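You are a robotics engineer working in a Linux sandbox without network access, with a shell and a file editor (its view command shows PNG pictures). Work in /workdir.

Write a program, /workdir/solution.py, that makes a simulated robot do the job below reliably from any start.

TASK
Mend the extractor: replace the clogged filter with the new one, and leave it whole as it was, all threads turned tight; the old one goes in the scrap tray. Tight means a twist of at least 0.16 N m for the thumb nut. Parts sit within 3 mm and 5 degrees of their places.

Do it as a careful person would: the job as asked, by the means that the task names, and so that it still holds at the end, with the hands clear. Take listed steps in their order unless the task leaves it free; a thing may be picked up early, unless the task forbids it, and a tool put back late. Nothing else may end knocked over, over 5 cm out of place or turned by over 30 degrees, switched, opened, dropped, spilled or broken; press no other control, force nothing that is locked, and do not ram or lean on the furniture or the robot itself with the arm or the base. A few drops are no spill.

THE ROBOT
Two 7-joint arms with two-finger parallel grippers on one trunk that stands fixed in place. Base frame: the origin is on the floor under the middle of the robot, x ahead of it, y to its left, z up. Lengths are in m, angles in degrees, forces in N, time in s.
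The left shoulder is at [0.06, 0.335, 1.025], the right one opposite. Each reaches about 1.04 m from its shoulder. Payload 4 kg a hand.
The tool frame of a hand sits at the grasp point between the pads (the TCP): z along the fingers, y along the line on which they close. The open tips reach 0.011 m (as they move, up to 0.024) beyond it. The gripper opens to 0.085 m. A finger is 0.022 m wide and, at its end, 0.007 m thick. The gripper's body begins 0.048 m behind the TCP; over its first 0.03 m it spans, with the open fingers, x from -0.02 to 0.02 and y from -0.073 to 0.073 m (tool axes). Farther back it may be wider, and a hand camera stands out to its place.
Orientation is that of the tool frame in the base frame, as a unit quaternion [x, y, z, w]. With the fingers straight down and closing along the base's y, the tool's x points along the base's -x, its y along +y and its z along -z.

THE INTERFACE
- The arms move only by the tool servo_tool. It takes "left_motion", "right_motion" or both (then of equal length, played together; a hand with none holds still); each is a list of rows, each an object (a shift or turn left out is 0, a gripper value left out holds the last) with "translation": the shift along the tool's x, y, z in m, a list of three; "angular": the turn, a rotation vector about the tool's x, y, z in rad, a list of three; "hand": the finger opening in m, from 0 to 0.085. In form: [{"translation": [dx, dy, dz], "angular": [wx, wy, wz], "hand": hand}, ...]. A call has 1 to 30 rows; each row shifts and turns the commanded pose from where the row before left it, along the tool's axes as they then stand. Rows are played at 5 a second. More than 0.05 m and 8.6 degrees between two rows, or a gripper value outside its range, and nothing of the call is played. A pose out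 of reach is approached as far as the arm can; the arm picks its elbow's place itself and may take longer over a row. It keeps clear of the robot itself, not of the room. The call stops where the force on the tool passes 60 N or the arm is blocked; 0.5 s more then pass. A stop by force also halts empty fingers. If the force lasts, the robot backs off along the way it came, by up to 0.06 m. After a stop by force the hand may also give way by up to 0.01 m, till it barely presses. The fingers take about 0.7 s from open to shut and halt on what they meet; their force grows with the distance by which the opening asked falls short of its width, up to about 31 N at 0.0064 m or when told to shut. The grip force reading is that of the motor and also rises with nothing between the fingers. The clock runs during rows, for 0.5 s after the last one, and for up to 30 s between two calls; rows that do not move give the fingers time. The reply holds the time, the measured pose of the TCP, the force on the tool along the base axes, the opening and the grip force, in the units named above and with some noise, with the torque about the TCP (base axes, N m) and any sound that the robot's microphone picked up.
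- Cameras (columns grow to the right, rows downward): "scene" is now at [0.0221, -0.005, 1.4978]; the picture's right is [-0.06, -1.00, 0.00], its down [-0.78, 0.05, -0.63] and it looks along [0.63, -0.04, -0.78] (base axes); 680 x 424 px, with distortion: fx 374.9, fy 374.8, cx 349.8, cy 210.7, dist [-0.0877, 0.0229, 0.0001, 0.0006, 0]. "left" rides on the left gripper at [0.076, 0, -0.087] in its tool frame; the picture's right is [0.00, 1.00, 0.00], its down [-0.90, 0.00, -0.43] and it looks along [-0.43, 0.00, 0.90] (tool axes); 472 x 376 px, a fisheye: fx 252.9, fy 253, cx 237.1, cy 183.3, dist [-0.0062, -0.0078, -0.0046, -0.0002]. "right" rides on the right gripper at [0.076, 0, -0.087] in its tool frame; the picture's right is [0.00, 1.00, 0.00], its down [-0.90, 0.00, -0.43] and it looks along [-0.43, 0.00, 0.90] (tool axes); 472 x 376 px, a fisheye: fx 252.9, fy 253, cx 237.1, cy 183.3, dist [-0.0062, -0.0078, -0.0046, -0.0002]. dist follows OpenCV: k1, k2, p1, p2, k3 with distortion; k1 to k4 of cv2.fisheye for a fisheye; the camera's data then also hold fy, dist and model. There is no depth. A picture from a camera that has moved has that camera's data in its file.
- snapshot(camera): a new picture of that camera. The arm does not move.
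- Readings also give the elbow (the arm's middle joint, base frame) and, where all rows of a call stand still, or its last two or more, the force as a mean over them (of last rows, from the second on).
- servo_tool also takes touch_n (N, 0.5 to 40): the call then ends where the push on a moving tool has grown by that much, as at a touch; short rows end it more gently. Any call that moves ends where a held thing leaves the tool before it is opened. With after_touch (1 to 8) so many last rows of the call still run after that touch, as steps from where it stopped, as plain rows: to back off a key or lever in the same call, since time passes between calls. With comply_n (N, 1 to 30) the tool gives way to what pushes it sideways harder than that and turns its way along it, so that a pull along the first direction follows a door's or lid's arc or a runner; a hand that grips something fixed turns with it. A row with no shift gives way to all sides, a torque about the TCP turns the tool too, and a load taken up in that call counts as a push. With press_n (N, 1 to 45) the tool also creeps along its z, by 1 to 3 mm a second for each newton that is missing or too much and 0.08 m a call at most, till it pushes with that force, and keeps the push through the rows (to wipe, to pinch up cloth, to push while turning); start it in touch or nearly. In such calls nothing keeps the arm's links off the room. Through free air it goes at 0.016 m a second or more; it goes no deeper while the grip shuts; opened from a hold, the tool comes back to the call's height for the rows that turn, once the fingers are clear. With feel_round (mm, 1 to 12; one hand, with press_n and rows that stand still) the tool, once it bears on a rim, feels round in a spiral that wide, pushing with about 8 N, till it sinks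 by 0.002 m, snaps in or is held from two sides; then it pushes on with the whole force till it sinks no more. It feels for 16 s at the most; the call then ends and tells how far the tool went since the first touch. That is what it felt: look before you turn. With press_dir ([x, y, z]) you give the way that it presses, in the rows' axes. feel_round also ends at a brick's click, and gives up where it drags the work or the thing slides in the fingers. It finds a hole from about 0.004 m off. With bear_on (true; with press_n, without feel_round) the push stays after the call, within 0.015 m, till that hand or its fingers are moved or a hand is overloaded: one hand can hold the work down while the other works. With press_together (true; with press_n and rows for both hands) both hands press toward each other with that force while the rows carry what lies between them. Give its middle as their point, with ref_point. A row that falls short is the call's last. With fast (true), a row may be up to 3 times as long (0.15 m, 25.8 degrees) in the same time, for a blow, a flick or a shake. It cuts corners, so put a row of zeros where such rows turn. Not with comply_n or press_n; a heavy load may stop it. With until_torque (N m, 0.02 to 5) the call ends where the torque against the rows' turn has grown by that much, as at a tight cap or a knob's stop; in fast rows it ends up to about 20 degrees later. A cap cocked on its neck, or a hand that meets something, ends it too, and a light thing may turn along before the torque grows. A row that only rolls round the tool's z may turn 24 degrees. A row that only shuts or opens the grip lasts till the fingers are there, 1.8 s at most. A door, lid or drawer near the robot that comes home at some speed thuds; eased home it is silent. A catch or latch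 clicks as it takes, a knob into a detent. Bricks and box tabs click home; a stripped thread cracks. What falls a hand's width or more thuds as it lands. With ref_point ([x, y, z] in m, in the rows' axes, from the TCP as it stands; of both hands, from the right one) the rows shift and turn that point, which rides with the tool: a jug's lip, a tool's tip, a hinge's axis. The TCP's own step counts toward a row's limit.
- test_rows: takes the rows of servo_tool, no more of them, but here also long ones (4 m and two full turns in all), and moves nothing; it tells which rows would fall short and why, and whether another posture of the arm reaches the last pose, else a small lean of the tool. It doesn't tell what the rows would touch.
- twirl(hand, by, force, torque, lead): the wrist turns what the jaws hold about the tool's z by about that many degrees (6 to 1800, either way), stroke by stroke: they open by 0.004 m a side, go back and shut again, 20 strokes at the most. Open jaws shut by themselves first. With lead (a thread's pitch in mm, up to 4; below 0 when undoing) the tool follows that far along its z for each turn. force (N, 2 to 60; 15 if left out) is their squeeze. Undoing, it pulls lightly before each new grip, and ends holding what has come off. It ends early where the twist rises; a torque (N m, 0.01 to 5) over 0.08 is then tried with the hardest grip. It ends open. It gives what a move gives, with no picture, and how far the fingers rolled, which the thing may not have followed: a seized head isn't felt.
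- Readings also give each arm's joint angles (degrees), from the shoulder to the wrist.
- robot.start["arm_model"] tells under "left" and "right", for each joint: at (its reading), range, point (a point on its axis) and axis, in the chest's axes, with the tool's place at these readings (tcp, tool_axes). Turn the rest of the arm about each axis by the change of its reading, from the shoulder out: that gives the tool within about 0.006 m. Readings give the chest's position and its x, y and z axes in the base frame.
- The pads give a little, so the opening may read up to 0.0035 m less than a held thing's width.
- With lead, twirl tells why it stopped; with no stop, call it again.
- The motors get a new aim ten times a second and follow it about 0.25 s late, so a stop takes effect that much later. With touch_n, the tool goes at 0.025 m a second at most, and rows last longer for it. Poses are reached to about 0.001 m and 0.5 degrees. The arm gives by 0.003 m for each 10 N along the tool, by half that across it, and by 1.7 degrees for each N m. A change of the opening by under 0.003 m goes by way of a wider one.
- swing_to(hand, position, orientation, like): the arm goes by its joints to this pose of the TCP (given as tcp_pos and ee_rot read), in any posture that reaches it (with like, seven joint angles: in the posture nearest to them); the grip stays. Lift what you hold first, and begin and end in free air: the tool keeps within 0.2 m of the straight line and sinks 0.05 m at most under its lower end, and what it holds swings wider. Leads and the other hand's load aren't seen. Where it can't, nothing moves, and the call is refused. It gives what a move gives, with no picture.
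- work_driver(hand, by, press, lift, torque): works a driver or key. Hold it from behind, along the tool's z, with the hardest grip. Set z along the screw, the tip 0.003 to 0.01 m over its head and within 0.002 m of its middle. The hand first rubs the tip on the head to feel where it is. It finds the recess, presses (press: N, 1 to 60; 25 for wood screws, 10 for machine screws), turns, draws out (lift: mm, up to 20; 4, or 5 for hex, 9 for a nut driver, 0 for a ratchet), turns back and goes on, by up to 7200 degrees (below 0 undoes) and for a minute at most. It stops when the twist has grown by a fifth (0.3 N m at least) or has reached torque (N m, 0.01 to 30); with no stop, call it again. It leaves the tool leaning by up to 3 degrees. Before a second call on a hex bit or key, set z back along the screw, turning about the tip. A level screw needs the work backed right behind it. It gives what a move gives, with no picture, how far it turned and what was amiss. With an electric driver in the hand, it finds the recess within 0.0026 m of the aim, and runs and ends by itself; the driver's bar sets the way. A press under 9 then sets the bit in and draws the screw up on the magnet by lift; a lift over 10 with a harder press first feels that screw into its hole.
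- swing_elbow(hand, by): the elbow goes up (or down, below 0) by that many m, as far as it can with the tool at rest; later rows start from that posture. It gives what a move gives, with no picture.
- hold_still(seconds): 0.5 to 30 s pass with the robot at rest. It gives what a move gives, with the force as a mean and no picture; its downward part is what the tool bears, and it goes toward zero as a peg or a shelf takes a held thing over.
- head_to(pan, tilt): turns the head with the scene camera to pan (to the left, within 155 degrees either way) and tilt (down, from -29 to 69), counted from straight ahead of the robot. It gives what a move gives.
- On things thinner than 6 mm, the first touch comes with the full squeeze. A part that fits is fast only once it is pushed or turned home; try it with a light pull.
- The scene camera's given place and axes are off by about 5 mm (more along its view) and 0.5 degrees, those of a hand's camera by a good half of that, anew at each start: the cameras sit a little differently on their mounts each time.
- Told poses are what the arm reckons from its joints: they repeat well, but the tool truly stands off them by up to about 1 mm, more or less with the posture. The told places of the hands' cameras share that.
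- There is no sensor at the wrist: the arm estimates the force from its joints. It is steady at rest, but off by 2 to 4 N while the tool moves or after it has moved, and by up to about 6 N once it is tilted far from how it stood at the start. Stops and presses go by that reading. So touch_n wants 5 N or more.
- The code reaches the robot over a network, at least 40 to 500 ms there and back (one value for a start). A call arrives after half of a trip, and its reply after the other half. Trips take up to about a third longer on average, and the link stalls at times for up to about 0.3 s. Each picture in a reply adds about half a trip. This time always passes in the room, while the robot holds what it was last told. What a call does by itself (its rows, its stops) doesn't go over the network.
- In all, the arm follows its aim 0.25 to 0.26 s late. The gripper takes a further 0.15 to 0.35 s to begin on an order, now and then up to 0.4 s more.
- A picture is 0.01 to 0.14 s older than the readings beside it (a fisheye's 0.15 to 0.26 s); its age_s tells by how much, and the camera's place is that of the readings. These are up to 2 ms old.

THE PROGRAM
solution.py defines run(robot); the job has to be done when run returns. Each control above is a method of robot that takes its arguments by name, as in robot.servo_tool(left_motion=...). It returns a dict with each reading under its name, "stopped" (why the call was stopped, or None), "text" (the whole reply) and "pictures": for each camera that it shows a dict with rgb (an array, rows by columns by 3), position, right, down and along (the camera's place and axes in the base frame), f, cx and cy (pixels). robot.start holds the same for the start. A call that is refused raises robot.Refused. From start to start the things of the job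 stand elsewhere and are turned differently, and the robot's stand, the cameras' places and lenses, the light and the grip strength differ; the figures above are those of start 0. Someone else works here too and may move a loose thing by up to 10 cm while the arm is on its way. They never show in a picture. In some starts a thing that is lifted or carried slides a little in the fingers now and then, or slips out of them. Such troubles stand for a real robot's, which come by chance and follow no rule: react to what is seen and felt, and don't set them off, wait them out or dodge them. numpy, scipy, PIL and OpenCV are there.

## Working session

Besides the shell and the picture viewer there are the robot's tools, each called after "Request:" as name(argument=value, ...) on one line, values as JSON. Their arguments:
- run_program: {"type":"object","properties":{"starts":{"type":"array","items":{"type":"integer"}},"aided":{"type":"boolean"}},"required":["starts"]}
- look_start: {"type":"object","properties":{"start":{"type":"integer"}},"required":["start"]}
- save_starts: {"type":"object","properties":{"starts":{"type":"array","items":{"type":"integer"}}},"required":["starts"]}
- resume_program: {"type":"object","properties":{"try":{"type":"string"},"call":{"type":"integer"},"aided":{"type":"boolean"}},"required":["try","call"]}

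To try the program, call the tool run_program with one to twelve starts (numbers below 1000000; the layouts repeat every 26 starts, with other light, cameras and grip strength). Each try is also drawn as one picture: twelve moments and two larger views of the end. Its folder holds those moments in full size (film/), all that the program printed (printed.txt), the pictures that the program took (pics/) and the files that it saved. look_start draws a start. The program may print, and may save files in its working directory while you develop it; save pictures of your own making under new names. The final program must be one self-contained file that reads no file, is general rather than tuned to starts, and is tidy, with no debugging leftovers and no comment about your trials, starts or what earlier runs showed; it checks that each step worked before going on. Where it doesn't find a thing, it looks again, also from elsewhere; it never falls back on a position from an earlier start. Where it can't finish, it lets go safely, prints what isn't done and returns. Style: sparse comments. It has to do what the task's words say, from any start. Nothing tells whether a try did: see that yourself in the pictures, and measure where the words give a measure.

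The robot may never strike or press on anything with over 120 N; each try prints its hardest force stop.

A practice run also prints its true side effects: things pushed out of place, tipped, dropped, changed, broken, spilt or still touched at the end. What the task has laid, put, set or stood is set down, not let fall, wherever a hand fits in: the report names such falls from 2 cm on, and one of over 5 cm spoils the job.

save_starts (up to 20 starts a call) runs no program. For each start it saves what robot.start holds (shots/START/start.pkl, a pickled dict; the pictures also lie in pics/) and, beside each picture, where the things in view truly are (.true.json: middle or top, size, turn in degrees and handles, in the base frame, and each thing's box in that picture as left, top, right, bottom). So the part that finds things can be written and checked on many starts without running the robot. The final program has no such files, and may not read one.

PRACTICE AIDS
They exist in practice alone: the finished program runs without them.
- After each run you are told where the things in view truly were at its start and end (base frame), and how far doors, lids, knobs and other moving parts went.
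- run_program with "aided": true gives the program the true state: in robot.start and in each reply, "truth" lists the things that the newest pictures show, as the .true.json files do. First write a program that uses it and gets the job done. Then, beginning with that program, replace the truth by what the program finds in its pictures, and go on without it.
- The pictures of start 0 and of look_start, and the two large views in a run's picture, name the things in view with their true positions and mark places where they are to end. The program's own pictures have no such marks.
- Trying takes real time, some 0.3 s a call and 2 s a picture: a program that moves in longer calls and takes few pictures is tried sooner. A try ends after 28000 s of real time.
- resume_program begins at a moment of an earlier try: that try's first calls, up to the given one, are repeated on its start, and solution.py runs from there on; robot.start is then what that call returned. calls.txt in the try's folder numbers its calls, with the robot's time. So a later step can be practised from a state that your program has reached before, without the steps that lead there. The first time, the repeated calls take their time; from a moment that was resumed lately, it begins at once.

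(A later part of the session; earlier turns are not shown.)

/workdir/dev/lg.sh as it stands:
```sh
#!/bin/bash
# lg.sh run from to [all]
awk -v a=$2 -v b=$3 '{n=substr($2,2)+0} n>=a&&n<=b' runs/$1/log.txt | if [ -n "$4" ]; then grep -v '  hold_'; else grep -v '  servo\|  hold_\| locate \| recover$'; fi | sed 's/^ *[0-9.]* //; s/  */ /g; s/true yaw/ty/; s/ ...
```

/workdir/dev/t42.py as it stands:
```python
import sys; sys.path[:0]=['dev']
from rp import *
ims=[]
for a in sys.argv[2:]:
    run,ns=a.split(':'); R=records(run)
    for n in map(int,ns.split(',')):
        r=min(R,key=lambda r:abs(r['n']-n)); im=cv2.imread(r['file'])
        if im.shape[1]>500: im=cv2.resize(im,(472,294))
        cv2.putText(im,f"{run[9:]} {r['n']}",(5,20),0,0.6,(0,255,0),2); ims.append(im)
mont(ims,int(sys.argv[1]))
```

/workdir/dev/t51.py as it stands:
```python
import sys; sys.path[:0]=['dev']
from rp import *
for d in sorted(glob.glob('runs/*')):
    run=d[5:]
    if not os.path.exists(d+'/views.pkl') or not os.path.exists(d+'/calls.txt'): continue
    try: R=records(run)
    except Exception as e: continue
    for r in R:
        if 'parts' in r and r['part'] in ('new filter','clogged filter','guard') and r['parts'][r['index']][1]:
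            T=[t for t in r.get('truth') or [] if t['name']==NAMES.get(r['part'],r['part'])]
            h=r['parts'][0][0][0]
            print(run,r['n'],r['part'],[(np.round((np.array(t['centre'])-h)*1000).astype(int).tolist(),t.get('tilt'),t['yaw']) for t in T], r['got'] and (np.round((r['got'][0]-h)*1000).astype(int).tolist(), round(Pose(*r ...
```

Request:
run_program(starts=[46,2,9,12,19], aided=true)

```text
start 46: the program ran to its end; ended at 1516 s after 538 calls; force stops 0; side effects: fx filter on the floor; picture: runs/024_start46/film.png
truly, at the start (base frame, m): new filter middle [0.593, -0.23, 0.752], turned -35.0 degrees; filter guard middle [0.648, -0.005, 0.83], turned -90.0 degrees; thumb nut middle [0.648, 0.068, 0.831], turned -90.0 degrees; thumb nut middle [0.648, -0.078, 0.831], turned -90.0 degrees; clogged filter middle [0.648, -0.005, 0.804], turned -90.0 degrees; scrap top [0.601, 0.204, 0.744], turned -79.0 degrees; pink mailer left inner wall middle [0.598, -0.44, 0.741], turned to -0.0 degrees (shut 90.0, open 0.0); scrap tray middle [0.601, 0.204, 0.755], turned -79.0 degrees; fume extractor middle [0.648, -0.005, 0.787], turned -90.0 degrees; pink mailer left wall top middle [0.598, -0.47, 0.741], turned to -0.0 degrees (shut 90.0, open 0.0); pink mailer left front ear middle [0.52, -0.51, 0.741], turned to -0.0 degrees (shut 90.0, open 0.0); pink mailer left outer wall middle [0.598, -0.501, 0.741], turned to -0.0 degrees (shut 90.0, open 0.0)
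truly, at the end (base frame, m): new filter middle [0.484, 0.206, 0.013], turned 149.0 degrees; filter guard middle [0.492, -0.059, 0.752], turned -90.0 degrees; thumb nut middle [0.54, 0.06, 0.749], turned -104.0 degrees; thumb nut middle [0.668, -0.147, 0.749], turned 0.0 degrees; clogged filter middle [0.59, 0.201, 0.756], turned -78.0 degrees; scrap top [0.601, 0.204, 0.744], turned -79.0 degrees; green lead middle [0.523, 0.472, 0.742]; pink mailer left front ear middle [0.52, -0.51, 0.741], turned to -0.0 degrees (shut 90.0, open 0.0); pink mailer left inner wall middle [0.598, -0.44, 0.741], turned to -0.0 degrees (shut 90.0, open 0.0); pink mailer left wall top middle [0.598, -0.47, 0.741], turned to -0.0 degrees (shut 90.0, open 0.0); pink mailer left outer wall middle [0.598, -0.501, 0.741], turned to -0.0 degrees (shut 90.0, open 0.0); green plug middle [0.501, 0.594, 0.746], turned -86.0 degrees; red lead middle [0.623, 0.472, 0.742]; green plug middle [0.545, 0.594, 0.746], turned -98.0 degrees; pink mailer front wall middle [0.519, -0.615, 0.741], turned to 0.0 degrees (shut 90.0, open 0.0); scrap tray middle [0.601, 0.204, 0.755], turned -79.0 degrees
truly, parts that move: pink mailer left inner wall turns from 90 (shut) to 0 (open) degrees: -0 at the start, -0 to -0 on the way, -0 at the end; pink mailer left wall top turns from 90 (shut) to 0 (open) degrees: -0 at the start, -0 to -0 on the way, -0 at the end; pink mailer left front ear turns from 90 (shut) to 0 (open) degrees: -0 at the start, -0 to -0 on the way, -0 at the end; pink mailer left outer wall turns from 90 (shut) to 0 (open) degrees: -0 at the start, -0 to -0 on the way, -0 at the end; pink mailer front wall turns from 90 (shut) to 0 (open) degrees: 0 at the start, 0 to 0 on the way, 0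 at the end; pink mailer left back ear turns from 90 (shut) to 0 (open) degrees: 0 at the start, 0 to 0 on the way, 0 at the end; pink mailer left lid wing turns from 90 (shut) to 0 (open) degrees: 0 at the start, 0 to 0 on the way, 0 at the end; pink mailer back wall turns from 90 (shut) to 0 (open) degrees: -0 at the start, -0 to -0 on the way, -0 at the end
Done: find the parts.
Done: calibrate the right camera.
Done: calibrate the left camera.
Done: take off the left thumb nut.
Done: take off the right thumb nut.
  DROP guard from [-0.2, -0.2, 19.9] at #129
Trying to guard off: dropped
Done: guard off.
    True 76 s
  DROP clogged filter from [-58.3, 205.7, -52.6] at #184
Trying to old: dropped
  DROP clogged filter from [-58.7, 205.9, -55.0] at #207
Trying to old: dropped
Done: old.
    True 199 s
Trying to new: the new filter is no longer there
  DROP new filter from [0.3, 0.1, 0.9] at #282
Trying to new: dropped
Done: new.
    True 185 s
Done: pull.
    True 47 s
  DROP new filter from [-82.4, -44.9, 56.0] at #387
Trying to new: dropped
Trying to new: the new filter is not to be seen
Trying to new: the new filter is not to be seen
Trying to new: the new filter is not to be seen
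Trying to new: the new filter is not to be seen
Trying to new: the new filter is not to be seen
Trying to new: the new filter is not to be seen
Trying to new: the new filter is not to be seen
    False 638 s

start 2: the program ran to its end; ended at 1307 s after 683 calls; force stops 0; side effects: none; picture: runs/024_start2/film.png
truly, at the start (base frame, m): new filter middle [0.706, -0.274, 0.752], turned 174.0 degrees; filter guard middle [0.698, -0.055, 0.83], turned -90.0 degrees; thumb nut middle [0.698, 0.018, 0.831], turned -90.0 degrees; thumb nut middle [0.698, -0.128, 0.831], turned -90.0 degrees; clogged filter middle [0.698, -0.055, 0.804], turned -90.0 degrees; scrap top [0.71, 0.158, 0.744], turned -96.0 degrees; fume extractor middle [0.698, -0.055, 0.787], turned -90.0 degrees; scrap tray middle [0.71, 0.158, 0.755], turned -96.0 degrees; pink mailer left inner wall middle [0.648, -0.49, 0.741], turned to -0.0 degrees (shut 90.0, open 0.0)
truly, at the end (base frame, m): new filter middle [0.699, -0.056, 0.804], turned 90.0 degrees; filter guard middle [0.698, -0.054, 0.83], turned -90.0 degrees; thumb nut middle [0.582, 0.02, 0.749], turned 29.0 degrees; thumb nut middle [0.582, -0.117, 0.749], turned -74.0 degrees; clogged filter middle [0.699, 0.159, 0.756], turned -95.0 degrees; scrap top [0.71, 0.158, 0.744], turned -96.0 degrees; green lead middle [0.573, 0.422, 0.742]; green plug middle [0.551, 0.544, 0.746], turned -86.0 degrees; pink mailer left front ear middle [0.57, -0.56, 0.741], turned to -0.0 degrees (shut 90.0, open 0.0); green plug middle [0.595, 0.544, 0.746], turned -98.0 degrees; pink mailer left inner wall middle [0.648, -0.49, 0.741], turned to -0.0 degrees (shut 90.0, open 0.0); red lead middle [0.673, 0.422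, 0.742]; pink mailer left wall top middle [0.648, -0.52, 0.741], turned to -0.0 degrees (shut 90.0, open 0.0); red plug middle [0.651, 0.544, 0.746], turned -82.0 degrees; pink mailer left outer wall middle [0.648, -0.551, 0.741], turned to -0.0 degrees (shut 90.0, open 0.0); pink mailer front wall middle [0.569, -0.665, 0.741], turned to 0.0 degrees (shut 90.0, open 0.0)
truly, parts that move: pink mailer left inner wall turns from 90 (shut) to 0 (open) degrees: -0 at the start, -0 to -0 on the way, -0 at the end; pink mailer left front ear turns from 90 (shut) to 0 (open) degrees: -0 at the start, -0 to -0 on the way, -0 at the end; pink mailer left wall top turns from 90 (shut) to 0 (open) degrees: -0 at the start, -0 to -0 on the way, -0 at the end; pink mailer left outer wall turns from 90 (shut) to 0 (open) degrees: -0 at the start, -0 to -0 on the way, -0 at the end; pink mailer front wall turns from 90 (shut) to 0 (open) degrees: 0 at the start, 0 to 0 on the way, 0 at the end; pink mailer left back ear turns from 90 (shut) to 0 (open) degrees: 0 at the start, 0 to 0 on the way, 0 at the end; pink mailer left lid wing turns from 90 (shut) to 0 (open) degrees: 0 at the start, 0 to 0 on the way, 0 at the end; pink mailer back wall turns from 90 (shut) to 0 (open) degrees: -0 at the start, -0 to -0 on the way, -0 at the end
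Done: find the parts.
Done: calibrate the right camera.
Done: calibrate the left camera.
Done: take off the left thumb nut.
Done: take off the right thumb nut.
  DROP guard from [-44.7, -57.9, 53.6] at #137
Trying to guard off: dropped
Done: guard off.
    True 76 s
  DROP clogged filter from [-0.2, 0.6, 12.0] at #178
Trying to old: dropped
  DROP clogged filter from [0.5, 0.0, 12.8] at #194
Trying to old: dropped
Done: old.
    True 99 s
  DROP new filter from [0.9, 0.8, 55.8] at #259
Trying to new: dropped
Done: new.
    True 144 s
Done: pull.
    True 39 s
Done: new.
    True 49 s
Trying to pull: the new filter slipped out of the fingers
Done: pull.
    True 35 s
  DROP new filter from [-0.4, -0.3, 55.9] at #417
Trying to new: dropped
Done: new.
    True 151 s
Done: pull.
    True 42 s
  DROP new filter from [-41.6, 0.2, 53.9] at #528
Trying to new: dropped
Trying to new: the fingers did not close on the new filter
Trying to new: the new filter slipped out of the fingers
Done: new.
    True 259 s
Done: guard on.
    True 51 s

start 9: the program ran to its end; ended at 1581 s after 769 calls; force stops 0; side effects: fx clogged was dropped, not set down; picture: runs/024_start9/film.png
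truly, at the start (base frame, m): new filter middle [0.603, -0.299, 0.752], turned 10.0 degrees; filter guard middle [0.648, -0.055, 0.83], turned -90.0 degrees; thumb nut middle [0.648, 0.018, 0.831], turned -90.0 degrees; thumb nut middle [0.648, -0.128, 0.831], turned -90.0 degrees; clogged filter middle [0.648, -0.055, 0.804], turned -90.0 degrees; scrap top [0.687, 0.148, 0.744], turned -85.0 degrees; scrap tray middle [0.687, 0.148, 0.755], turned -85.0 degrees; fume extractor middle [0.648, -0.055, 0.787], turned -90.0 degrees; green lead middle [0.523, 0.422, 0.742]; red lead middle [0.623, 0.422, 0.742]; pink mailer left inner wall middle [0.598, -0.49, 0.741], turned to -0.0 degrees (shut 90.0, open 0.0); pink mailer left wall top middle [0.598, -0.52, 0.741], turned to -0.0 degrees (shut 90.0, open 0.0); pink mailer left front ear middle [0.52, -0.56, 0.741], turned to -0.0 degrees (shut 90.0, open 0.0); pink mailer left outer wall middle [0.598, -0.551, 0.741], turned to -0.0 degrees (shut 90.0, open 0.0)
truly, at the end (base frame, m): new filter middle [0.648, -0.055, 0.804], turned 90.0 degrees; filter guard middle [0.648, -0.055, 0.83], turned -90.0 degrees; thumb nut middle [0.549, 0.067, 0.749], turned -15.0 degrees; thumb nut middle [0.7, -0.205, 0.749], turned -13.0 degrees; clogged filter middle [0.675, 0.146, 0.756], turned -85.0 degrees; scrap top [0.687, 0.148, 0.744], turned -85.0 degrees; green lead middle [0.523, 0.422, 0.742]; green plug middle [0.501, 0.544, 0.746], turned -86.0 degrees; green plug middle [0.545, 0.544, 0.746], turned -98.0 degrees; pink mailer left front ear middle [0.52, -0.56, 0.741], turned to -0.0 degrees (shut 90.0, open 0.0); pink mailer left inner wall middle [0.598, -0.49, 0.741], turned to -0.0 degrees (shut 90.0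, open 0.0); red lead middle [0.623, 0.422, 0.742]; pink mailer left wall top middle [0.598, -0.52, 0.741], turned to -0.0 degrees (shut 90.0, open 0.0); red plug middle [0.601, 0.544, 0.746], turned -82.0 degrees; pink mailer left outer wall middle [0.598, -0.551, 0.741], turned to -0.0 degrees (shut 90.0, open 0.0); red plug middle [0.645, 0.544, 0.746], turned -96.0 degrees
truly, parts that move: pink mailer left inner wall turns from 90 (shut) to 0 (open) degrees: -0 at the start, -0 to -0 on the way, -0 at the end; pink mailer left wall top turns from 90 (shut) to 0 (open) degrees: -0 at the start, -0 to -0 on the way, -0 at the end; pink mailer left front ear turns from 90 (shut) to 0 (open) degrees: -0 at the start, -0 to -0 on the way, -0 at the end; pink mailer left outer wall turns from 90 (shut) to 0 (open) degrees: -0 at the start, -0 to -0 on the way, -0 at the end; pink mailer front wall turns from 90 (shut) to 0 (open) degrees: 0 at the start, 0 to 0 on the way, 0 at the end; pink mailer left back ear turns from 90 (shut) to 0 (open) degrees: 0 at the start, 0 to 0 on the way, 0 at the end; pink mailer left lid wing turns from 90 (shut) to 0 (open) degrees: 0 at the start, 0 to 0 on the way, 0 at the end
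Done: find the parts.
Done: calibrate the right camera.
Done: calibrate the left camera.
Trying to take off the left thumb nut: the thumb nut slipped out of the fingers
Done: take off the left thumb nut.
Done: take off the right thumb nut.
  DROP guard from [0.1, 0.2, 18.8] at #150
Trying to guard off: dropped
Done: guard off.
    True 73 s
  DROP clogged filter from [-28.6, 90.3, 55.4] at #197
Trying to old: dropped
  DROP clogged filter from [27.3, 203.0, 53.6] at #235
Trying to old: dropped
Done: old.
    True 221 s
  DROP new filter from [-0.3, 0.6, 19.4] at #301
Trying to new: dropped
Trying to new: the new filter slipped out of the fingers
Done: new.
    True 200 s
Done: pull.
    True 42 s
Trying to new: the new filter slipped out of the fingers
  DROP new filter from [-42.5, 0.2, 55.1] at #449
Trying to new: dropped
Trying to new: the new filter is no longer there
Trying to new: the new filter is no longer there
Done: new.
    True 268 s
Done: pull.
    True 42 s
  DROP new filter from [-0.4, 0.2, 35.3] at #581
Trying to new: dropped
Done: new.
    True 127 s
Done: pull.
    True 83 s
Done: new.
    True 55 s
Trying to guard on: the guard slipped out of the fingers
Done: guard on.
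    True 85 s

start 12: the program ran to its end; ended at 1742 s after 899 calls; force stops 0; side effects: none; picture: runs/024_start12/film.png
truly, at the start (base frame, m): new filter middle [0.641, -0.327, 0.752], turned -80.0 degrees; filter guard middle [0.598, -0.105, 0.83], turned -90.0 degrees; thumb nut middle [0.598, -0.032, 0.831], turned -90.0 degrees; thumb nut middle [0.598, -0.178, 0.831], turned -90.0 degrees; clogged filter middle [0.598, -0.105, 0.804], turned -90.0 degrees; scrap top [0.577, 0.078, 0.744], turned -92.0 degrees; scrap tray middle [0.577, 0.078, 0.755], turned -92.0 degrees; fume extractor middle [0.598, -0.105, 0.787], turned -90.0 degrees; green lead middle [0.473, 0.372, 0.742]; pink mailer left inner wall middle [0.548, -0.54, 0.741], turned to -0.0 degrees (shut 90.0, open 0.0); red lead middle [0.573, 0.372, 0.742]; pink mailer left wall top middle [0.548, -0.57, 0.741], turned to -0.0 degrees (shut 90.0, open 0.0)
truly, at the end (base frame, m): new filter middle [0.597, -0.107, 0.804], turned -90.0 degrees; filter guard middle [0.598, -0.106, 0.83], turned -90.0 degrees; thumb nut middle [0.517, -0.039, 0.749], turned 44.0 degrees; thumb nut middle [0.746, -0.256, 0.749], turned -18.0 degrees; clogged filter middle [0.565, 0.078, 0.756], turned -92.0 degrees; scrap top [0.578, 0.078, 0.744], turned -92.0 degrees; green lead middle [0.473, 0.372, 0.742]; green plug middle [0.451, 0.494, 0.746], turned -86.0 degrees; green plug middle [0.495, 0.494, 0.746], turned -98.0 degrees; red plug middle [0.551, 0.494, 0.746], turned -82.0 degrees; red lead middle [0.573, 0.372, 0.742]; red plug middle [0.595, 0.494, 0.746], turned -96.0 degrees; pink mailer left inner wall middle [0.548, -0.54, 0.741], turned to -0.0 degrees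 (shut 90.0, open 0.0); pink mailer left wall top middle [0.548, -0.57, 0.741], turned to -0.0 degrees (shut 90.0, open 0.0); pink mailer left front ear middle [0.47, -0.609, 0.741], turned to -0.0 degrees (shut 90.0, open 0.0); pink mailer left outer wall middle [0.548, -0.601, 0.741], turned to -0.0 degrees (shut 90.0, open 0.0)
truly, parts that move: pink mailer left inner wall turns from 90 (shut) to 0 (open) degrees: -0 at the start, -0 to -0 on the way, -0 at the end; pink mailer left wall top turns from 90 (shut) to 0 (open) degrees: -0 at the start, -0 to -0 on the way, -0 at the end; pink mailer left front ear turns from 90 (shut) to 0 (open) degrees: -0 at the start, -0 to -0 on the way, -0 at the end; pink mailer left outer wall turns from 90 (shut) to 0 (open) degrees: -0 at the start, -0 to -0 on the way, -0 at the end; pink mailer left back ear turns from 90 (shut) to 0 (open) degrees: 0 at the start, 0 to 0 on the way, 0 at the end; pink mailer front wall turns from 90 (shut) to 0 (open) degrees: 0 at the start, 0 to 0 on the way, 0 at the end; pink mailer left lid wing turns from 90 (shut) to 0 (open) degrees: 0 at the start, 0 to 0 on the way, 0 at the end; pink mailer lid turns from 90 (shut) to 0 (open) degrees: -0 at the start, -0 to -0 on the way, -0 at the end
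Done: find the parts.
Done: calibrate the right camera.
Done: calibrate the left camera.
Done: take off the left thumb nut.
Done: take off the right thumb nut.
  DROP guard from [0.1, -0.0, 22.8] at #133
Trying to guard off: dropped
Trying to guard off: the guard slipped out of the fingers
Done: guard off.
    True 102 s
  DROP clogged filter from [-32.4, 183.6, 34.6] at #199
Trying to old: dropped
  DROP clogged filter from [-124.2, 183.1, 54.6] at #220
Trying to old: dropped
Done: old.
    True 160 s
  DROP new filter from [-0.4, 0.6, 54.4] at #279
Trying to new: dropped
Done: new.
    True 141 s
Done: pull.
    True 42 s
  DROP new filter from [-103.8, 1.2, 54.2] at #394
Trying to new: dropped
Done: new.
    True 117 s
Done: pull.
    True 38 s
  DROP new filter from [0.1, -0.1, 24.4] at #492
Trying to new: dropped
Done: new.
    True 160 s
Done: pull.
    True 43 s
Trying to new: the new filter does not go into its place
Trying to new: the new filter does not go into its place
Done: new.
    True 449 s
  DROP guard from [-0.2, 0.5, 15.2] at #846
Trying to guard on: dropped
  DROP guard from [-22.4, 0.7, 54.4] at #866
Trying to guard on: dropped
Done: guard on.
    True 132 s

start 19: the program ran to its end; ended at 1004 s after 305 calls; force stops 0; side effects: none; picture: runs/024_start19/film.png
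truly, at the start (base frame, m): new filter middle [0.552, -0.275, 0.752], turned 64.0 degrees; filter guard middle [0.598, -0.005, 0.83], turned -90.0 degrees; thumb nut middle [0.598, 0.068, 0.831], turned -90.0 degrees; thumb nut middle [0.598, -0.078, 0.831], turned -90.0 degrees; clogged filter middle [0.598, -0.005, 0.804], turned -90.0 degrees; scrap top [0.614, 0.221, 0.744], turned -90.0 degrees; scrap tray middle [0.614, 0.221, 0.755], turned -90.0 degrees; fume extractor middle [0.598, -0.005, 0.787], turned -90.0 degrees; green lead middle [0.473, 0.472, 0.742]; red lead middle [0.573, 0.472, 0.742]
truly, at the end (base frame, m): new filter middle [0.552, -0.275, 0.752], turned 64.0 degrees; filter guard middle [0.442, -0.099, 0.752], turned -90.0 degrees; thumb nut middle [0.485, 0.1, 0.749], turned -4.0 degrees; thumb nut middle [0.594, -0.147, 0.749], turned -15.0 degrees; clogged filter middle [0.561, 0.132, 0.778], turned -90.0 degrees; scrap top [0.614, 0.221, 0.744], turned -90.0 degrees; green lead middle [0.473, 0.472, 0.742]; pink mailer left front ear middle [0.47, -0.509, 0.741], turned to -0.0 degrees (shut 90.0, open 0.0); pink mailer left inner wall middle [0.548, -0.44, 0.741], turned to -0.0 degrees (shut 90.0, open 0.0); pink mailer left wall top middle [0.548, -0.47, 0.741], turned to -0.0 degrees (shut 90.0, open 0.0); pink mailer left outer wall middle [0.548, -0.501, 0.741], turned to -0.0 degrees (shut 90.0, open 0.0); red lead middle [0.573, 0.472, 0.742]; green plug middle [0.451, 0.594, 0.746], turned -86.0 degrees; green plug middle [0.495, 0.594, 0.746], turned -98.0 degrees; pink mailer front wall middle [0.469, -0.615, 0.741], turned to 0.0 degrees (shut 90.0, open 0.0); red plug middle [0.551, 0.594, 0.746], turned -82.0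 degrees
truly, parts that move: pink mailer left front ear turns from 90 (shut) to 0 (open) degrees: -0 at the start, -0 to -0 on the way, -0 at the end; pink mailer left inner wall turns from 90 (shut) to 0 (open) degrees: -0 at the start, -0 to -0 on the way, -0 at the end; pink mailer left wall top turns from 90 (shut) to 0 (open) degrees: -0 at the start, -0 to -0 on the way, -0 at the end; pink mailer left outer wall turns from 90 (shut) to 0 (open) degrees: -0 at the start, -0 to -0 on the way, -0 at the end; pink mailer front wall turns from 90 (shut) to 0 (open) degrees: 0 at the start, 0 to 0 on the way, 0 at the end; pink mailer left back ear turns from 90 (shut) to 0 (open) degrees: 0 at the start, 0 to 0 on the way, 0 at the end
Done: find the parts.
Done: calibrate the right camera.
Done: calibrate the left camera.
Done: take off the left thumb nut.
Done: take off the right thumb nut.
  DROP guard from [-0.4, 0.8, 18.4] at #132
Trying to guard off: dropped
Done: guard off.
    True 69 s
  DROP clogged filter from [-51.2, 136.9, 55.6] at #181
Trying to old: dropped
Trying to old: the clogged filter is no longer there
Trying to old: the clogged filter is not to be seen
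Trying to old: the clogged filter is not to be seen
Trying to old: the clogged filter is not to be seen
Trying to old: the clogged filter is not to be seen
Trying to old: the clogged filter is not to be seen
Trying to old: the clogged filter is not to be seen
    False 608 s
```

```bash
cd /workdir; sed -i "s#glob.glob('runs/\*')#glob.glob('runs/'+sys.argv[1]+'*')#" dev/t51.py; python dev/t51.py 024 | sed 's/024_start//; s/clogged filter/old/; s/new filter/new/' | awk '!/\[\] None/' | head -130
```

```text
12 137 guard [([1, 0, 13], 0, -90.0)] ([0, 0, 4], 0)
12 141 guard [([0, 0, 12], 0, -90.0)] ([0, 0, 4], 0)
12 152 guard [([0, 0, 12], 0, -90.0)] ([0, 0, 4], 0)
12 156 guard [([0, 0, 12], 0, -90.0)] ([0, 0, 4], 0)
12 204 old [([-32, 182, -62], 0, -93.0)] ([-33, 182, -62], 0)
12 211 old [([-32, 182, -62], 0, -93.0)] ([-33, 183, -62], 0)
12 224 old [([-60, 186, -48], 14, -92.0)] ([-61, 186, -48], 14)
12 227 old [([-60, 186, -48], 14, -92.0)] ([-61, 187, -49], 14)
12 234 old [([-60, 186, -48], 14, -92.0)] ([-61, 187, -48], 13)
12 283 new [([1, 0, -13], 0, -90.0)] ([0, 0, -14], 0)
12 287 new [([1, 0, -13], 0, -90.0)] ([0, 0, -14], 0)
12 398 new [([-144, 16, -65], 0, -73.0)] ([-139, 18, -66], 2)
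12 401 new [([-144, 16, -65], 0, -73.0)] ([-140, 17, -67], 0)
12 405 new [([-144, 16, -65], 0, -73.0)] ([-140, 17, -67], 0)
12 497 new [([0, 1, -13], 0, -90.0)] ([0, 0, -14], 0)
12 501 new [([0, 1, -13], 0, -90.0)] ([0, -1, -13], 0)
12 850 guard [([0, 1, 13], 0, -91.0)] ([0, 0, 5], 0)
12 854 guard [([1, 0, 13], 0, -91.0)] ([0, 0, 4], 0)
12 869 guard [([-28, 1, 23], 14, -89.0)] ([-26, 0, 15], 13)
12 873 guard [([-28, 1, 23], 14, -89.0)] ([-26, 0, 15], 13)
19 136 guard [([0, 1, 13], 0, -91.0)] ([-1, 0, 4], 0)
19 140 guard [([1, 1, 13], 0, -91.0)] ([0, 0, 4], 0)
19 185 old [([-36, 138, -40], 26, -90.0)] ([-36, 137, -41], 25)
19 192 old [([-36, 138, -40], 26, -90.0)] None
19 197 old [([-36, 138, -40], 26, -90.0)] None
19 200 old [([-36, 138, -40], 26, -90.0)] None
19 203 old [([-36, 138, -40], 26, -90.0)] None
19 206 old [([-36, 138, -40], 26, -90.0)] None
19 209 old [([-36, 138, -40], 26, -90.0)] None
19 212 old [([-36, 138, -40], 26, -90.0)] None
19 215 old [([-36, 138, -40], 26, -90.0)] None
19 218 old [([-36, 138, -40], 26, -90.0)] None
19 221 old [([-36, 138, -40], 26, -90.0)] None
19 224 old [([-36, 138, -40], 26, -90.0)] None
19 227 old [([-36, 138, -40], 26, -90.0)] None
19 230 old [([-36, 138, -40], 26, -90.0)] None
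19 233 old [([-36, 138, -40], 26, -90.0)] None
19 236 old [([-36, 138, -40], 26, -90.0)] None
19 239 old [([-36, 138, -40], 26, -90.0)] None
19 242 old [([-36, 138, -40], 26, -90.0)] None
19 245 old [([-36, 138, -40], 26, -90.0)] None
19 248 old [([-36, 138, -40], 26, -90.0)] None
19 251 old [([-36, 138, -40], 26, -90.0)] None
19 254 old [([-36, 138, -40], 26, -90.0)] None
19 257 old [([-36, 138, -40], 26, -90.0)] None
19 260 old [([-36, 138, -40], 26, -90.0)] None
19 263 old [([-36, 138, -40], 26, -90.0)] None
19 266 old [([-36, 138, -40], 26, -90.0)] None
19 269 old [([-36, 138, -40], 26, -90.0)] None
19 272 old [([-36, 138, -40], 26, -90.0)] None
19 275 old [([-36, 138, -40], 26, -90.0)] None
19 278 old [([-36, 138, -40], 26, -90.0)] None
19 281 old [([-36, 138, -40], 26, -90.0)] None
19 284 old [([-36, 138, -40], 26, -90.0)] None
19 287 old [([-36, 138, -40], 26, -90.0)] None
19 290 old [([-36, 138, -40], 26, -90.0)] None
19 293 old [([-36, 138, -40], 26, -90.0)] None
19 296 old [([-36, 138, -40], 26, -90.0)] None
19 299 old [([-36, 138, -40], 26, -90.0)] None
19 302 old [([-36, 138, -40], 26, -90.0)] None
2 140 guard [([-52, -61, 11], 1, -88.0)] ([-52, -60, 4], 0)
2 144 guard [([-52, -61, 11], 1, -88.0)] ([-52, -61, 4], 0)
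2 183 old [([-1, 0, -15], 0, -90.0)] ([0, 0, -14], 0)
2 187 old [([-1, 1, -14], 0, -90.0)] ([0, 1, -14], 0)
2 199 old [([-1, 0, -15], 0, -90.0)] ([0, 0, -14], 0)
2 203 old [([-1, 1, -15], 0, -90.0)] ([0, 0, -14], 0)
2 263 new [([0, 0, -14], 0, 90.0)] ([0, 0, -13], 0)
2 267 new [([0, 0, -15], 0, 90.0)] ([0, 0, -14], 0)
2 395 new [([-173, -341, -67], 0, 91.0)] ([-173, -341, -66], 0)
2 398 new [([-173, -341, -67], 0, 91.0)] ([-173, -340, -67], 0)
2 402 new [([-173, -341, -67], 0, 91.0)] ([-173, -341, -66], 0)
2 421 new [([-1, -1, -14], 0, 90.0)] ([0, 0, -13], 0)
2 425 new [([0, -1, -15], 0, 90.0)] ([0, 0, -14], 0)
2 532 new [([-31, 0, 2], 17, 90.0)] ([-26, 1, -1], 16)
2 536 new [([-31, 0, 2], 17, 90.0)] ([-26, 0, 4], 14)
2 548 new [([-25, 0, 1], 16, 90.0)] ([-20, 0, 0], 15)
2 552 new [([-25, 0, 1], 16, 90.0)] ([-20, 0, -1], 15)
2 590 new [([-172, -348, -67], 0, 89.0)] ([-171, -348, -67], 0)
2 594 new [([-172, -348, -67], 0, 89.0)] ([-171, -348, -66], 0)
46 133 guard [([0, 0, 12], 0, -90.0)] ([0, 0, 4], 0)
46 137 guard [([0, 0, 12], 0, -90.0)] ([0, 0, 4], 0)
46 189 old [([-58, 206, -62], 0, -79.0)] None
46 192 old [([-58, 206, -62], 0, -79.0)] ([-53, 205, -67], 0)
46 195 old [([-58, 206, -62], 0, -79.0)] ([-58, 205, -62], 0)
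46 202 old [([-58, 206, -62], 0, -79.0)] ([-58, 206, -62], 0)
46 212 old [([-58, 206, -62], 0, -79.0)] ([-58, 206, -62], 0)
46 219 old [([-58, 206, -62], 0, -79.0)] ([-58, 206, -62], 0)
46 287 new [([0, 0, -13], 0, -90.0)] ([0, 0, -14], 0)
46 291 new [([0, 0, -14], 0, -90.0)] ([0, 0, -14], 0)
46 391 new [([-164, 210, -805], 167, 149.0)] None
46 394 new [([-164, 210, -805], 167, 149.0)] ([187, -228, -13], 10)
46 397 new [([-164, 210, -805], 167, 149.0)] None
46 400 new [([-164, 210, -805], 167, 149.0)] None
46 403 new [([-164, 210, -805], 167, 149.0)] None
46 406 new [([-164, 210, -805], 167, 149.0)] None
46 409 new [([-164, 210, -805], 167, 149.0)] None
46 412 new [([-164, 210, -805], 167, 149.0)] None
46 415 new [([-164, 210, -805], 167, 149.0)] ([183, -226, -9], 10)
46 418 new [([-164, 210, -805], 167, 149.0)] None
46 421 new [([-164, 210, -805], 167, 149.0)] None
46 424 new [([-164, 210, -805], 167, 149.0)] None
46 427 new [([-164, 210, -805], 167, 149.0)] None
46 430 new [([-164, 210, -805], 167, 149.0)] None
46 433 new [([-164, 210, -805], 167, 149.0)] None
46 436 new [([-164, 210, -805], 167, 149.0)] ([183, -226, -9], 10)
46 439 new [([-164, 210, -805], 167, 149.0)] None
46 442 new [([-164, 210, -805], 167, 149.0)] None
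46 445 new [([-164, 210, -805], 167, 149.0)] None
46 448 new [([-164, 210, -805], 167, 149.0)] None
46 451 new [([-164, 210, -805], 167, 149.0)] None
46 454 new [([-164, 210, -805], 167, 149.0)] None
46 457 new [([-164, 210, -805], 167, 149.0)] ([183, -226, -9], 10)
46 460 new [([-164, 210, -805], 167, 149.0)] None
46 463 new [([-164, 210, -805], 167, 149.0)] None
46 466 new [([-164, 210, -805], 167, 149.0)] None
46 469 new [([-164, 210, -805], 167, 149.0)] None
46 472 new [([-164, 210, -805], 167, 149.0)] None
46 475 new [([-164, 210, -805], 167, 149.0)] None
46 478 new [([-164, 210, -805], 167, 149.0)] ([183, -226, -9], 10)
46 481 new [([-164, 210, -805], 167, 149.0)] None
46 484 new [([-164, 210, -805], 167, 149.0)] None
46 487 new [([-164, 210, -805], 167, 149.0)] None
46 490 new [([-164, 210, -805], 167, 149.0)] None
46 493 new [([-164, 210, -805], 167, 149.0)] None
46 496 new [([-164, 210, -805], 167, 149.0)] None
46 499 new [([-164, 210, -805], 167, 149.0)] ([215, -235, 7], 6)
46 502 new [([-164, 210, -805], 167, 149.0)] None
46 505 new [([-164, 210, -805], 167, 149.0)] None
46 508 new [([-164, 210, -805], 167, 149.0)] None
46 511 new [([-164, 210, -805], 167, 149.0)] None
```

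```bash
cd /workdir; grep -n "DROP\|!!" runs/024_start12/log.txt | cut -c1-150; W=190 dev/lg.sh 024_start12 585 720 | head -120
```

```text
129: 368.5 #133   DROP guard from [0.1, -0.0, 22.8] at #133
130: 368.5 #133 !! take_up Setback('dropped')
146: 398.6 #147 !! take_up Setback('the guard slipped out of the fingers')
205: 488.7 #199   DROP clogged filter from [-32.4, 183.6, 34.6] at #199
206: 488.7 #199 !! hover Setback('dropped')
231: 532.8 #220   DROP clogged filter from [-124.2, 183.1, 54.6] at #220
232: 532.8 #220 !! locate Setback('dropped')
299: 649.3 #279   DROP new filter from [-0.4, 0.6, 54.4] at #279
300: 649.3 #279 !! fit_onto Setback('dropped')
426: 837.5 #394   DROP new filter from [-103.8, 1.2, 54.2] at #394
427: 837.5 #394 !! locate Setback('dropped')
534:1007.5 #492   DROP new filter from [0.1, -0.1, 24.4] at #492
535:1007.5 #492 !! fit_onto Setback('dropped')
710:1316.3 #665 !! fit_onto Setback('the new filter does not go into its place')
815:1524.8 #774 !! fit_onto Setback('the new filter does not go into its place')
892:1647.2 #846   DROP guard from [-0.2, 0.5, 15.2] at #846
893:1647.2 #846 !! fit_onto Setback('dropped')
917:1685.1 #866   DROP guard from [-22.4, 0.7, 54.4] at #866
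918:1685.1 #866 !! fit_onto Setback('dropped')
#587 sight extractor [597.1, -106.1, 817.1] y89.9 t0.1 ['0.92/0.95'] others ['0.72', '0.71'] 12 ERR [-0.9, -0.1, -0.9] ty -90.0 tilt 0
#587 sight new filter [452.3, -151.1, 750.5] y90.1 t0.0 ['0.77/1.00'] others ['0.50', '0.49'] 13 ERR [3.3, -0.1, -1.5] ty -90.0 tilt 0
#587 pick right new filter [597.2, -106.0, 803.2] y89.9 t0.0
#591 sight new filter [448.2, -146.4, 751.7] y90.0 t0.0 ['0.74/0.74'] others ['0.67', '0.59'] 12 ERR [-0.8, 4.6, -0.3] ty -90.0 tilt 0
#596 sight new filter [447.9, -146.3, 751.8] y90.0 t0.0 ['0.67/0.74'] others ['0.49', '0.42'] 12 ERR [-1.1, 4.7, -0.2] ty -90.0 tilt 0
#602 take_up right new filter
#605 hold new filter change [-5.4, 0.1, -0.4] [-0.0, -0.1, 0.3] 0.73 31 [447.5, -151.6, 781.0] y89.8 t0.1 ERR [-0.5, -0.6, -1.0] ty -90.0 tilt 0
#605 fit_onto right extractor 
#609 sight extractor [597.2, -106.2, 816.7] y89.8 t0.0 ['0.96/0.61'] others ['0.79', '0.79'] 12 ERR [-0.8, -0.2, -1.3] ty -90.0 tilt 0
#609 pleats False [ 0.05 -0.12 -0.3 ] max 0.44 [492.6, -110.7, 872.0] y90.3 t0.1 ERR [-0.4, -1.7, 6.0] ty -90.0 tilt 3
#609 hover right [449.3, -151.4, 751.2] y90.0 t0.0 
#612 hold new filter change [0.5, 1.9, 2.6] [-0.0, 1.8, -0.1] 0.68 31 [451.5, -150.1, 783.3] y90.4 t1.8 ERR [1.5, -0.1, 3.3] ty -90.0 tilt 3
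#616 sight extractor [597.2, -106.0, 816.6] y89.9 t0.1 ['0.97/0.62'] others ['0.78', '0.77'] 12 ERR [-0.8, 0.0, -1.4] ty -90.0 tilt 0
#616 pleats True [0.33 0.82 0.11] max 0.82 [495.5, -110.6, 868.9] y90.0 t0.3 ERR [1.5, 0.4, 2.9] ty -90.0 tilt 1
#619 pleats True [0.23 0.9 0.28] max 0.90 [597.2, -106.4, 851.7] y90.0 t0.2 ERR [1.2, -0.4, 3.7] ty -90.0 tilt 1
#633 sight extractor [597.3, -106.2, 816.7] y89.8 t0.0 ['0.96/0.62'] others ['0.76', '0.76'] 12 ERR [-0.7, -0.2, -1.3] ty -90.0 tilt 0
#633 pleats False [0.1 0.13 0.05] max 0.13 [494.9, -110.0, 868.8] y90.0 t0.2 ERR [1.9, -0.0, 2.8] ty -90.0 tilt 3
#633 hover right [449.3, -151.4, 751.2] y90.0 t0.0 
#636 hold new filter change [-0.6, -2.0, 0.3] [-0.0, -3.5, -0.1] 0.66 31 [447.6, -151.4, 785.5] y90.1 t3.3 ERR [-0.4, -0.4, 2.5] ty -90.0 tilt 3
#640 sight extractor [597.1, -105.7, 816.9] y89.8 t0.0 ['0.92/0.58'] others ['0.77', '0.77'] 12 ERR [-0.9, 0.3, -1.1] ty -90.0 tilt 0
#640 pleats True [0.25 0.83 0.25] max 0.83 [493.1, -110.2, 868.7] y90.6 t0.4 ERR [0.1, -0.2, 2.7] ty -90.0 tilt 3
#643 pleats True [0.24 0.86 0.27] max 0.86 [597.0, -106.4, 851.7] y89.6 t0.2 ERR [-0.0, -0.4, 2.7] ty -91.0 tilt 4
#655 sight extractor [597.0, -106.1, 816.8] y89.8 t0.0 ['0.94/0.58'] others ['0.79', '0.77'] 12 ERR [-0.9, -0.1, -1.2] ty -90.0 tilt 0
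#655 pleats True [ 0.42 0.09 -0.16] max 0.42 [492.6, -110.6, 868.4] y90.4 t0.1 ERR [-0.4, 0.4, 2.4] ty -90.0 tilt 1
#658 pleats True [0.24 0.81 0.27] max 0.81 [597.0, -106.1, 851.9] y89.7 t0.2 ERR [0.0, 0.9, 2.9] ty -90.0 tilt 1
#665 !! fit_onto Setback('the new filter does not go into its place')
#666 set_down right [449.3, -151.4, 751.2] y90.0 t0.0 
#666 hover right [449.3, -151.4, 751.2] y90.0 t0.0 
#670 hold new filter change [-0.3, 1.5, -1.8] [-0.0, -0.6, 0.2] 0.73 31 [450.3, -151.9, 787.7] y89.8 t0.6 ERR [1.3, 0.1, 3.7] ty -90.0 tilt 1
#675 set_down right [689.3, -479.4, 751.2] y90.0 t0.0 
#675 hover right [689.3, -479.4, 751.2] y90.0 t0.0 
#679 hold new filter change [-0.9, -1.2, 4.0] [0.0, 0.2, 0.1] 0.89 1 [690.9, -477.7, 781.5] y90.3 t0.4 ERR [-0.1, 0.3, -1.5] ty -90.0 tilt 0
#682 release right
#687 sight extractor None [] others ['0.71', '0.55'] 12 
#687 sight new filter [688.6, -478.3, 750.5] y89.8 t0.0 ['0.86/1.00'] others ['0.67', '0.60'] 12 ERR [-1.4, 0.7, -1.5] ty -90.0 tilt 0
#687 pick right new filter [597.0, -106.1, 802.8] y89.8 t0.0
#691 sight new filter [689.2, -478.9, 751.2] y89.8 t0.1 ['0.86/0.73'] others ['0.55', '0.54'] 12 ERR [-0.8, 0.1, -0.8] ty -90.0 tilt 0
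#697 take_up right new filter
#700 hold new filter change [-0.2, 0.1, 0.2] [0.0, 0.3, -0.2] 0.86 1 [689.0, -478.9, 781.0] y90.0 t0.3 ERR [0.0, 0.1, -1.0] ty -90.0 tilt 0
#700 fit_onto right extractor 
#704 sight extractor [596.9, -106.2, 817.0] y89.7 t0.0 ['0.96/0.57'] others ['0.67', '0.67'] 12 ERR [-1.1, -0.1, -1.0] ty -90.0 tilt 0
#704 pleats False [ 0.03 -0.12 -0.19] max 0.27 [493.9, -106.2, 871.0] y89.9 t0.1 ERR [-0.1, -0.2, 6.0] ty -90.0 tilt 1
#704 hover right [449.3, -151.4, 751.2] y90.0 t0.0 
#707 hold new filter change [-0.2, 1.9, 2.8] [-0.0, -0.5, -0.0] 0.72 31 [451.2, -151.0, 783.7] y89.9 t0.6 ERR [1.2, 0.0, 2.7] ty -90.0 tilt 1
#711 sight extractor [597.5, -106.2, 816.2] y89.8 t0.0 ['0.96/0.58'] others ['0.75', '0.75'] 12 ERR [-0.5, -0.2, -1.8] ty -90.0 tilt 0
#711 pleats True [0.34 0.88 0.2 ] max 0.88 [495.2, -106.7, 868.8] y90.1 t0.2 ERR [2.2, -0.7, 2.8] ty -90.0 tilt 0
#714 pleats True [0.25 0.88 0.29] max 0.88 [597.3, -105.4, 852.2] y90.1 t0.2 ERR [1.3, -0.4, 3.2] ty -90.0 tilt 0
```

```bash
cd /workdir; W=190 dev/lg.sh 024_start12 716 830 | grep -v "sight extractor" | head -40; echo; W=190 dev/lg.sh 024_start9 195 275 | grep -v "sight extractor"
```

```text
#727 pleats False [0.13 0.16 0.12] max 0.16 [495.8, -105.4, 869.7] y89.7 t0.3 ERR [0.8, -0.4, 2.7] ty -90.0 tilt 3
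#727 hover right [449.3, -151.4, 751.2] y90.0 t0.0 
#730 hold new filter change [-0.1, 0.6, 1.5] [-0.0, 0.8, 0.3] 0.65 31 [450.7, -152.0, 784.4] y90.0 t0.5 ERR [1.7, -0.0, 1.4] ty -90.0 tilt 3
#734 pleats True [0.32 0.82 0.14] max 0.82 [495.2, -106.0, 867.9] y90.0 t0.3 ERR [1.2, -1.0, 0.9] ty -90.0 tilt 3
#737 pleats True [0.19 0.84 0.3 ] max 0.84 [596.6, -106.2, 852.1] y89.7 t0.3 ERR [1.6, -0.2, 0.1] ty -90.0 tilt 3
#750 pleats False [0.06 0.12 0.05] max 0.12 [600.4, -106.3, 805.0] y89.7 t2.5 ERR [2.4, -0.3, 1.0] ty -90.0 tilt 0
#754 pleats False [0.12 0.04 0. ] max 0.12 [494.5, -106.2, 867.7] y89.7 t0.2 ERR [2.5, -0.2, 1.7] ty -90.0 tilt 1
#754 hover right [449.3, -151.4, 751.2] y90.0 t0.0 
#757 hold new filter change [-0.7, -0.3, -0.3] [0.0, -2.5, -0.1] 0.63 31 [449.6, -151.6, 786.1] y90.2 t2.5 ERR [1.6, -0.6, 4.1] ty -90.0 tilt 3
#761 pleats True [0.37 0.83 0.24] max 0.83 [495.3, -106.6, 867.2] y89.8 t0.3 ERR [2.3, -0.6, 4.2] ty -90.0 tilt 1
#764 pleats True [0.34 0.86 0.32] max 0.86 [597.1, -107.1, 851.9] y89.8 t0.1 ERR [2.1, -1.1, 3.9] ty -90.0 tilt 1
#774 !! fit_onto Setback('the new filter does not go into its place')
#775 set_down right [449.3, -151.4, 751.2] y90.0 t0.0 
#775 hover right [449.3, -151.4, 751.2] y90.0 t0.0 
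#779 hold new filter change [-1.6, -1.7, 5.3] [-0.0, -0.7, -0.1] 0.75 31 [447.2, -152.3, 780.2] y90.2 t0.7 ERR [0.2, -0.3, 0.2] ty -90.0 tilt 4
#782 release right
#787 sight new filter [454.0, -149.4, 751.2] y90.1 t0.0 ['0.73/1.00'] others ['0.70', '0.62'] 13 ERR [4.0, 0.6, -0.8] ty -90.0 tilt 0
#787 pick right new filter [597.0, -106.8, 802.6] y89.6 t0.0
#791 sight new filter [449.8, -144.7, 751.7] y90.1 t0.0 ['0.70/0.74'] others ['0.63', '0.60'] 12 ERR [-0.2, 5.3, -0.3] ty -90.0 tilt 0
#796 sight new filter [449.7, -144.3, 751.7] y90.0 t0.0 ['0.72/0.73'] others ['0.65', '0.57'] 12 ERR [-0.3, 5.7, -0.3] ty -90.0 tilt 0
#799 take_up right new filter
#802 hold new filter change [-5.5, -0.0, -0.6] [-0.0, -0.9, -0.1] 0.68 31 [449.9, -150.5, 780.9] y90.1 t1.0 ERR [-1.1, -0.5, -1.1] ty -90.0 tilt 0
#802 fit_onto right extractor 
#806 pleats True [0.25 0.82 0.18] max 0.82 [492.7, -113.4, 871.5] y89.6 t0.4 ERR [-0.3, -0.4, -0.5] ty -90.0 tilt 1
#809 pleats True [0.2 0.85 0.23] max 0.85 [596.3, -107.1, 851.7] y89.8 t0.4 ERR [-0.7, -1.1, -1.3] ty -90.0 tilt 1
#816 pleats True [0.24 0.62 0.14] max 0.62 [596.5, -107.6, 803.4] y89.8 t0.5 ERR [-0.5, -0.6, -1.6] ty -90.0 tilt 0
#816 release right
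#821 sight new filter [596.6, -106.7, 803.2] y89.9 t0.0 [] others [] 1 ERR [-0.4, 0.3, -0.8] ty -90.0 tilt 0
#824 sight guard [481.4, -310.5, 743.7] y90.0 t0.0 ['0.80/1.00'] others ['0.57', '0.56'] 22 ERR [-1.6, 0.5, -0.3] ty -90.0 tilt 0
#824 pick right guard [596.6, -106.7, 821.2] y89.9 t0.0
#828 sight guard [481.9, -310.8, 743.6] y89.9 t0.1 ['0.84/0.68'] others ['0.60', '0.58'] 22 ERR [-1.1, 0.2, -0.4] ty -90.0 tilt 0

#195 hold old change [-0.1, 0.1, 0.5] [0.0, 0.1, 0.0] 0.91 1 [647.5, -54.7, 873.1] y90.0 t0.1 ERR [0.5, 0.3, 0.1] ty -90.0 tilt 0
#197 DROP old from [-28.6, 90.3, 55.4] at #197
#201 sight old None [] others ['0.67', '0.65'] 281 
#204 sight old None [] others ['0.66', '0.66'] 147 
#207 sight old None [] others ['0.58', '0.58'] 280 
#210 sight old [609.7, 62.6, 812.5] y99.5 t34.2 ['0.84/0.94'] others ['0.64', '0.64'] 280 ERR [0.7, -0.4, -0.5] ty -81.0 tilt 34
#213 sight old [609.2, 62.5, 812.9] y99.5 t34.1 ['0.74/1.00'] others ['0.63', '0.63'] 281 ERR [0.2, -0.5, -0.1] ty -81.0 tilt 34
#216 sight scrap tray [686.8, 147.7, 769.6] y5.0 t0.0 ['0.80/0.95'] others ['0.58', '0.58'] 12 ERR [-0.2, -0.3, -0.4] ty -85.0 tilt 0
#216 pick left old
#220 sight old [609.1, 62.7, 813.3] y99.5 t33.7 ['0.83/0.77'] others ['0.42', '0.42'] 146 ERR [0.1, -0.3, 0.3] ty -81.0 tilt 34
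#226 take_up left old
#230 hold old change [-0.2, 0.2, 0.1] [0.0, 0.3, -0.1] 0.84 1 [608.1, 62.2, 873.5] y99.7 t33.9 ERR [0.1, 0.2, -0.5] ty -81.0 tilt 34
#233 sight scrap tray [686.4, 148.2, 769.9] y5.0 t0.0 ['0.98/0.62'] others ['0.86', '0.86'] 12 ERR [-0.6, 0.2, -0.1] ty -85.0 tilt 0
#233 set_down left [674.5, 147.1, 756.1] y5.0 t0.0 
#233 hover left [674.5, 147.1, 756.1] y5.0 t0.0 
#235 DROP old from [27.3, 203.0, 53.6] at #235
#235 !! hover Setback('dropped')
#239 sight old [672.8, 147.3, 756.6] y94.9 t0.0 ['0.83/1.00'] others ['0.56', '0.56'] 280 ERR [0.8, 0.3, 0.6] ty -85.0 tilt 0
#242 sight scrap tray [687.0, 147.8, 769.9] y5.0 t0.0 ['0.97/0.96'] others ['0.50', '0.50'] 12 ERR [-0.0, -0.2, -0.1] ty -85.0 tilt 0
#242 pick left old
#246 sight old [672.4, 147.1, 757.0] y94.8 t0.0 ['0.79/0.77'] others ['0.54', '0.54'] 12 ERR [0.4, 0.1, 1.0] ty -85.0 tilt 0
#252 take_up left old
#256 hold old change [-0.6, 0.1, 0.7] [0.0, 0.2, -0.1] 0.85 1 [671.7, 147.3, 871.7] y94.9 t0.2 ERR [-0.3, 0.3, -0.3] ty -85.0 tilt 0
#259 sight scrap tray [686.3, 148.1, 769.9] y5.0 t0.0 ['0.96/0.62'] others ['0.86', '0.86'] 12 ERR [-0.7, 0.2, -0.1] ty -85.0 tilt 0
#259 set_down left [674.3, 147.1, 756.1] y5.0 t0.0 
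#259 hover left [674.3, 147.1, 756.1] y5.0 t0.0 
#262 hold old change [0.2, 0.3, -0.6] [-0.0, -0.1, -0.1] 0.83 1 [673.8, 147.6, 791.3] y95.0 t0.4 ERR [-0.2, 0.6, 0.3] ty -85.0 tilt 1
#265 release left
#270 sight old [675.5, 146.3, 756.5] y95.0 t0.0 ['0.83/1.00'] others ['0.53', '0.53'] 12 ERR [0.5, 0.3, 0.5] ty -85.0 tilt 0
#273 sight scrap tray [686.7, 147.9, 769.7] y5.0 t0.0 ['0.97/0.96'] others ['0.60', '0.60'] 12 ERR [-0.3, -0.1, -0.3] ty -85.0 tilt 0
```

```bash
cd /workdir; python dev/t51.py 024_start9 | sed 's/024_start//; s/clogged filter/old/; s/new filter/new/' | awk '!/\[\] None/' | head -130;  python dev/t42.py 4 024_start19:185,192,197,200,203 024_start12:612,636,707
```

```text
9 154 guard [([-1, 1, 12], 0, -90.0)] ([0, 0, 4], 0)
9 158 guard [([-1, 1, 12], 0, -90.0)] ([0, 0, 4], 0)
9 201 old [([-38, 118, -5], 34, -81.0)] None
9 204 old [([-38, 118, -5], 34, -81.0)] None
9 207 old [([-38, 118, -5], 34, -81.0)] None
9 210 old [([-38, 118, -5], 34, -81.0)] ([-38, 118, -6], 34)
9 213 old [([-38, 118, -5], 34, -81.0)] ([-38, 118, -6], 34)
9 220 old [([-38, 118, -5], 34, -81.0)] ([-38, 118, -5], 34)
9 239 old [([25, 202, -62], 0, -85.0)] ([25, 203, -62], 0)
9 246 old [([25, 202, -62], 0, -85.0)] ([25, 202, -61], 0)
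9 306 new [([-1, -1, -14], 0, 90.0)] ([-1, -1, -15], 0)
9 310 new [([-1, 0, -14], 0, 90.0)] ([0, 0, -14], 0)
9 323 new [([53, -67, 15], 14, 83.0)] ([53, -68, 14], 14)
9 326 new [([53, -67, 15], 14, 83.0)] ([53, -69, 14], 14)
9 330 new [([53, -67, 15], 14, 83.0)] ([53, -68, 14], 14)
9 430 new [([104, -239, -66], 0, 88.0)] ([104, -240, -66], 0)
9 434 new [([104, -239, -66], 0, 88.0)] ([104, -240, -66], 0)
9 453 new [([-34, 0, 4], 18, 90.0)] ([-29, 0, 0], 16)
9 457 new [([-34, 0, 4], 18, 90.0)] None
9 462 new [([-34, 0, 4], 18, 90.0)] ([-29, 0, 0], 16)
9 466 new [([-34, 0, 4], 18, 90.0)] None
9 471 new [([-34, 0, 4], 18, 90.0)] ([-29, 0, 0], 16)
9 475 new [([-34, 0, 4], 18, 90.0)] ([-24, -2, 6], 3)
9 480 new [([-34, 0, 4], 18, 90.0)] ([-34, 0, 3], 18)
9 485 new [([-34, 0, 4], 18, 90.0)] ([-35, 0, 2], 19)
9 586 new [([-1, 0, -15], 0, 90.0)] ([0, 0, -15], 0)
9 590 new [([-1, 1, -14], 0, 90.0)] ([0, 0, -14], 0)
9 738 guard [([-154, -86, -66], 0, -89.0)] ([-153, -86, -73], 0)
9 742 guard [([-154, -86, -66], 0, -89.0)] ([-153, -87, -73], 0)
```

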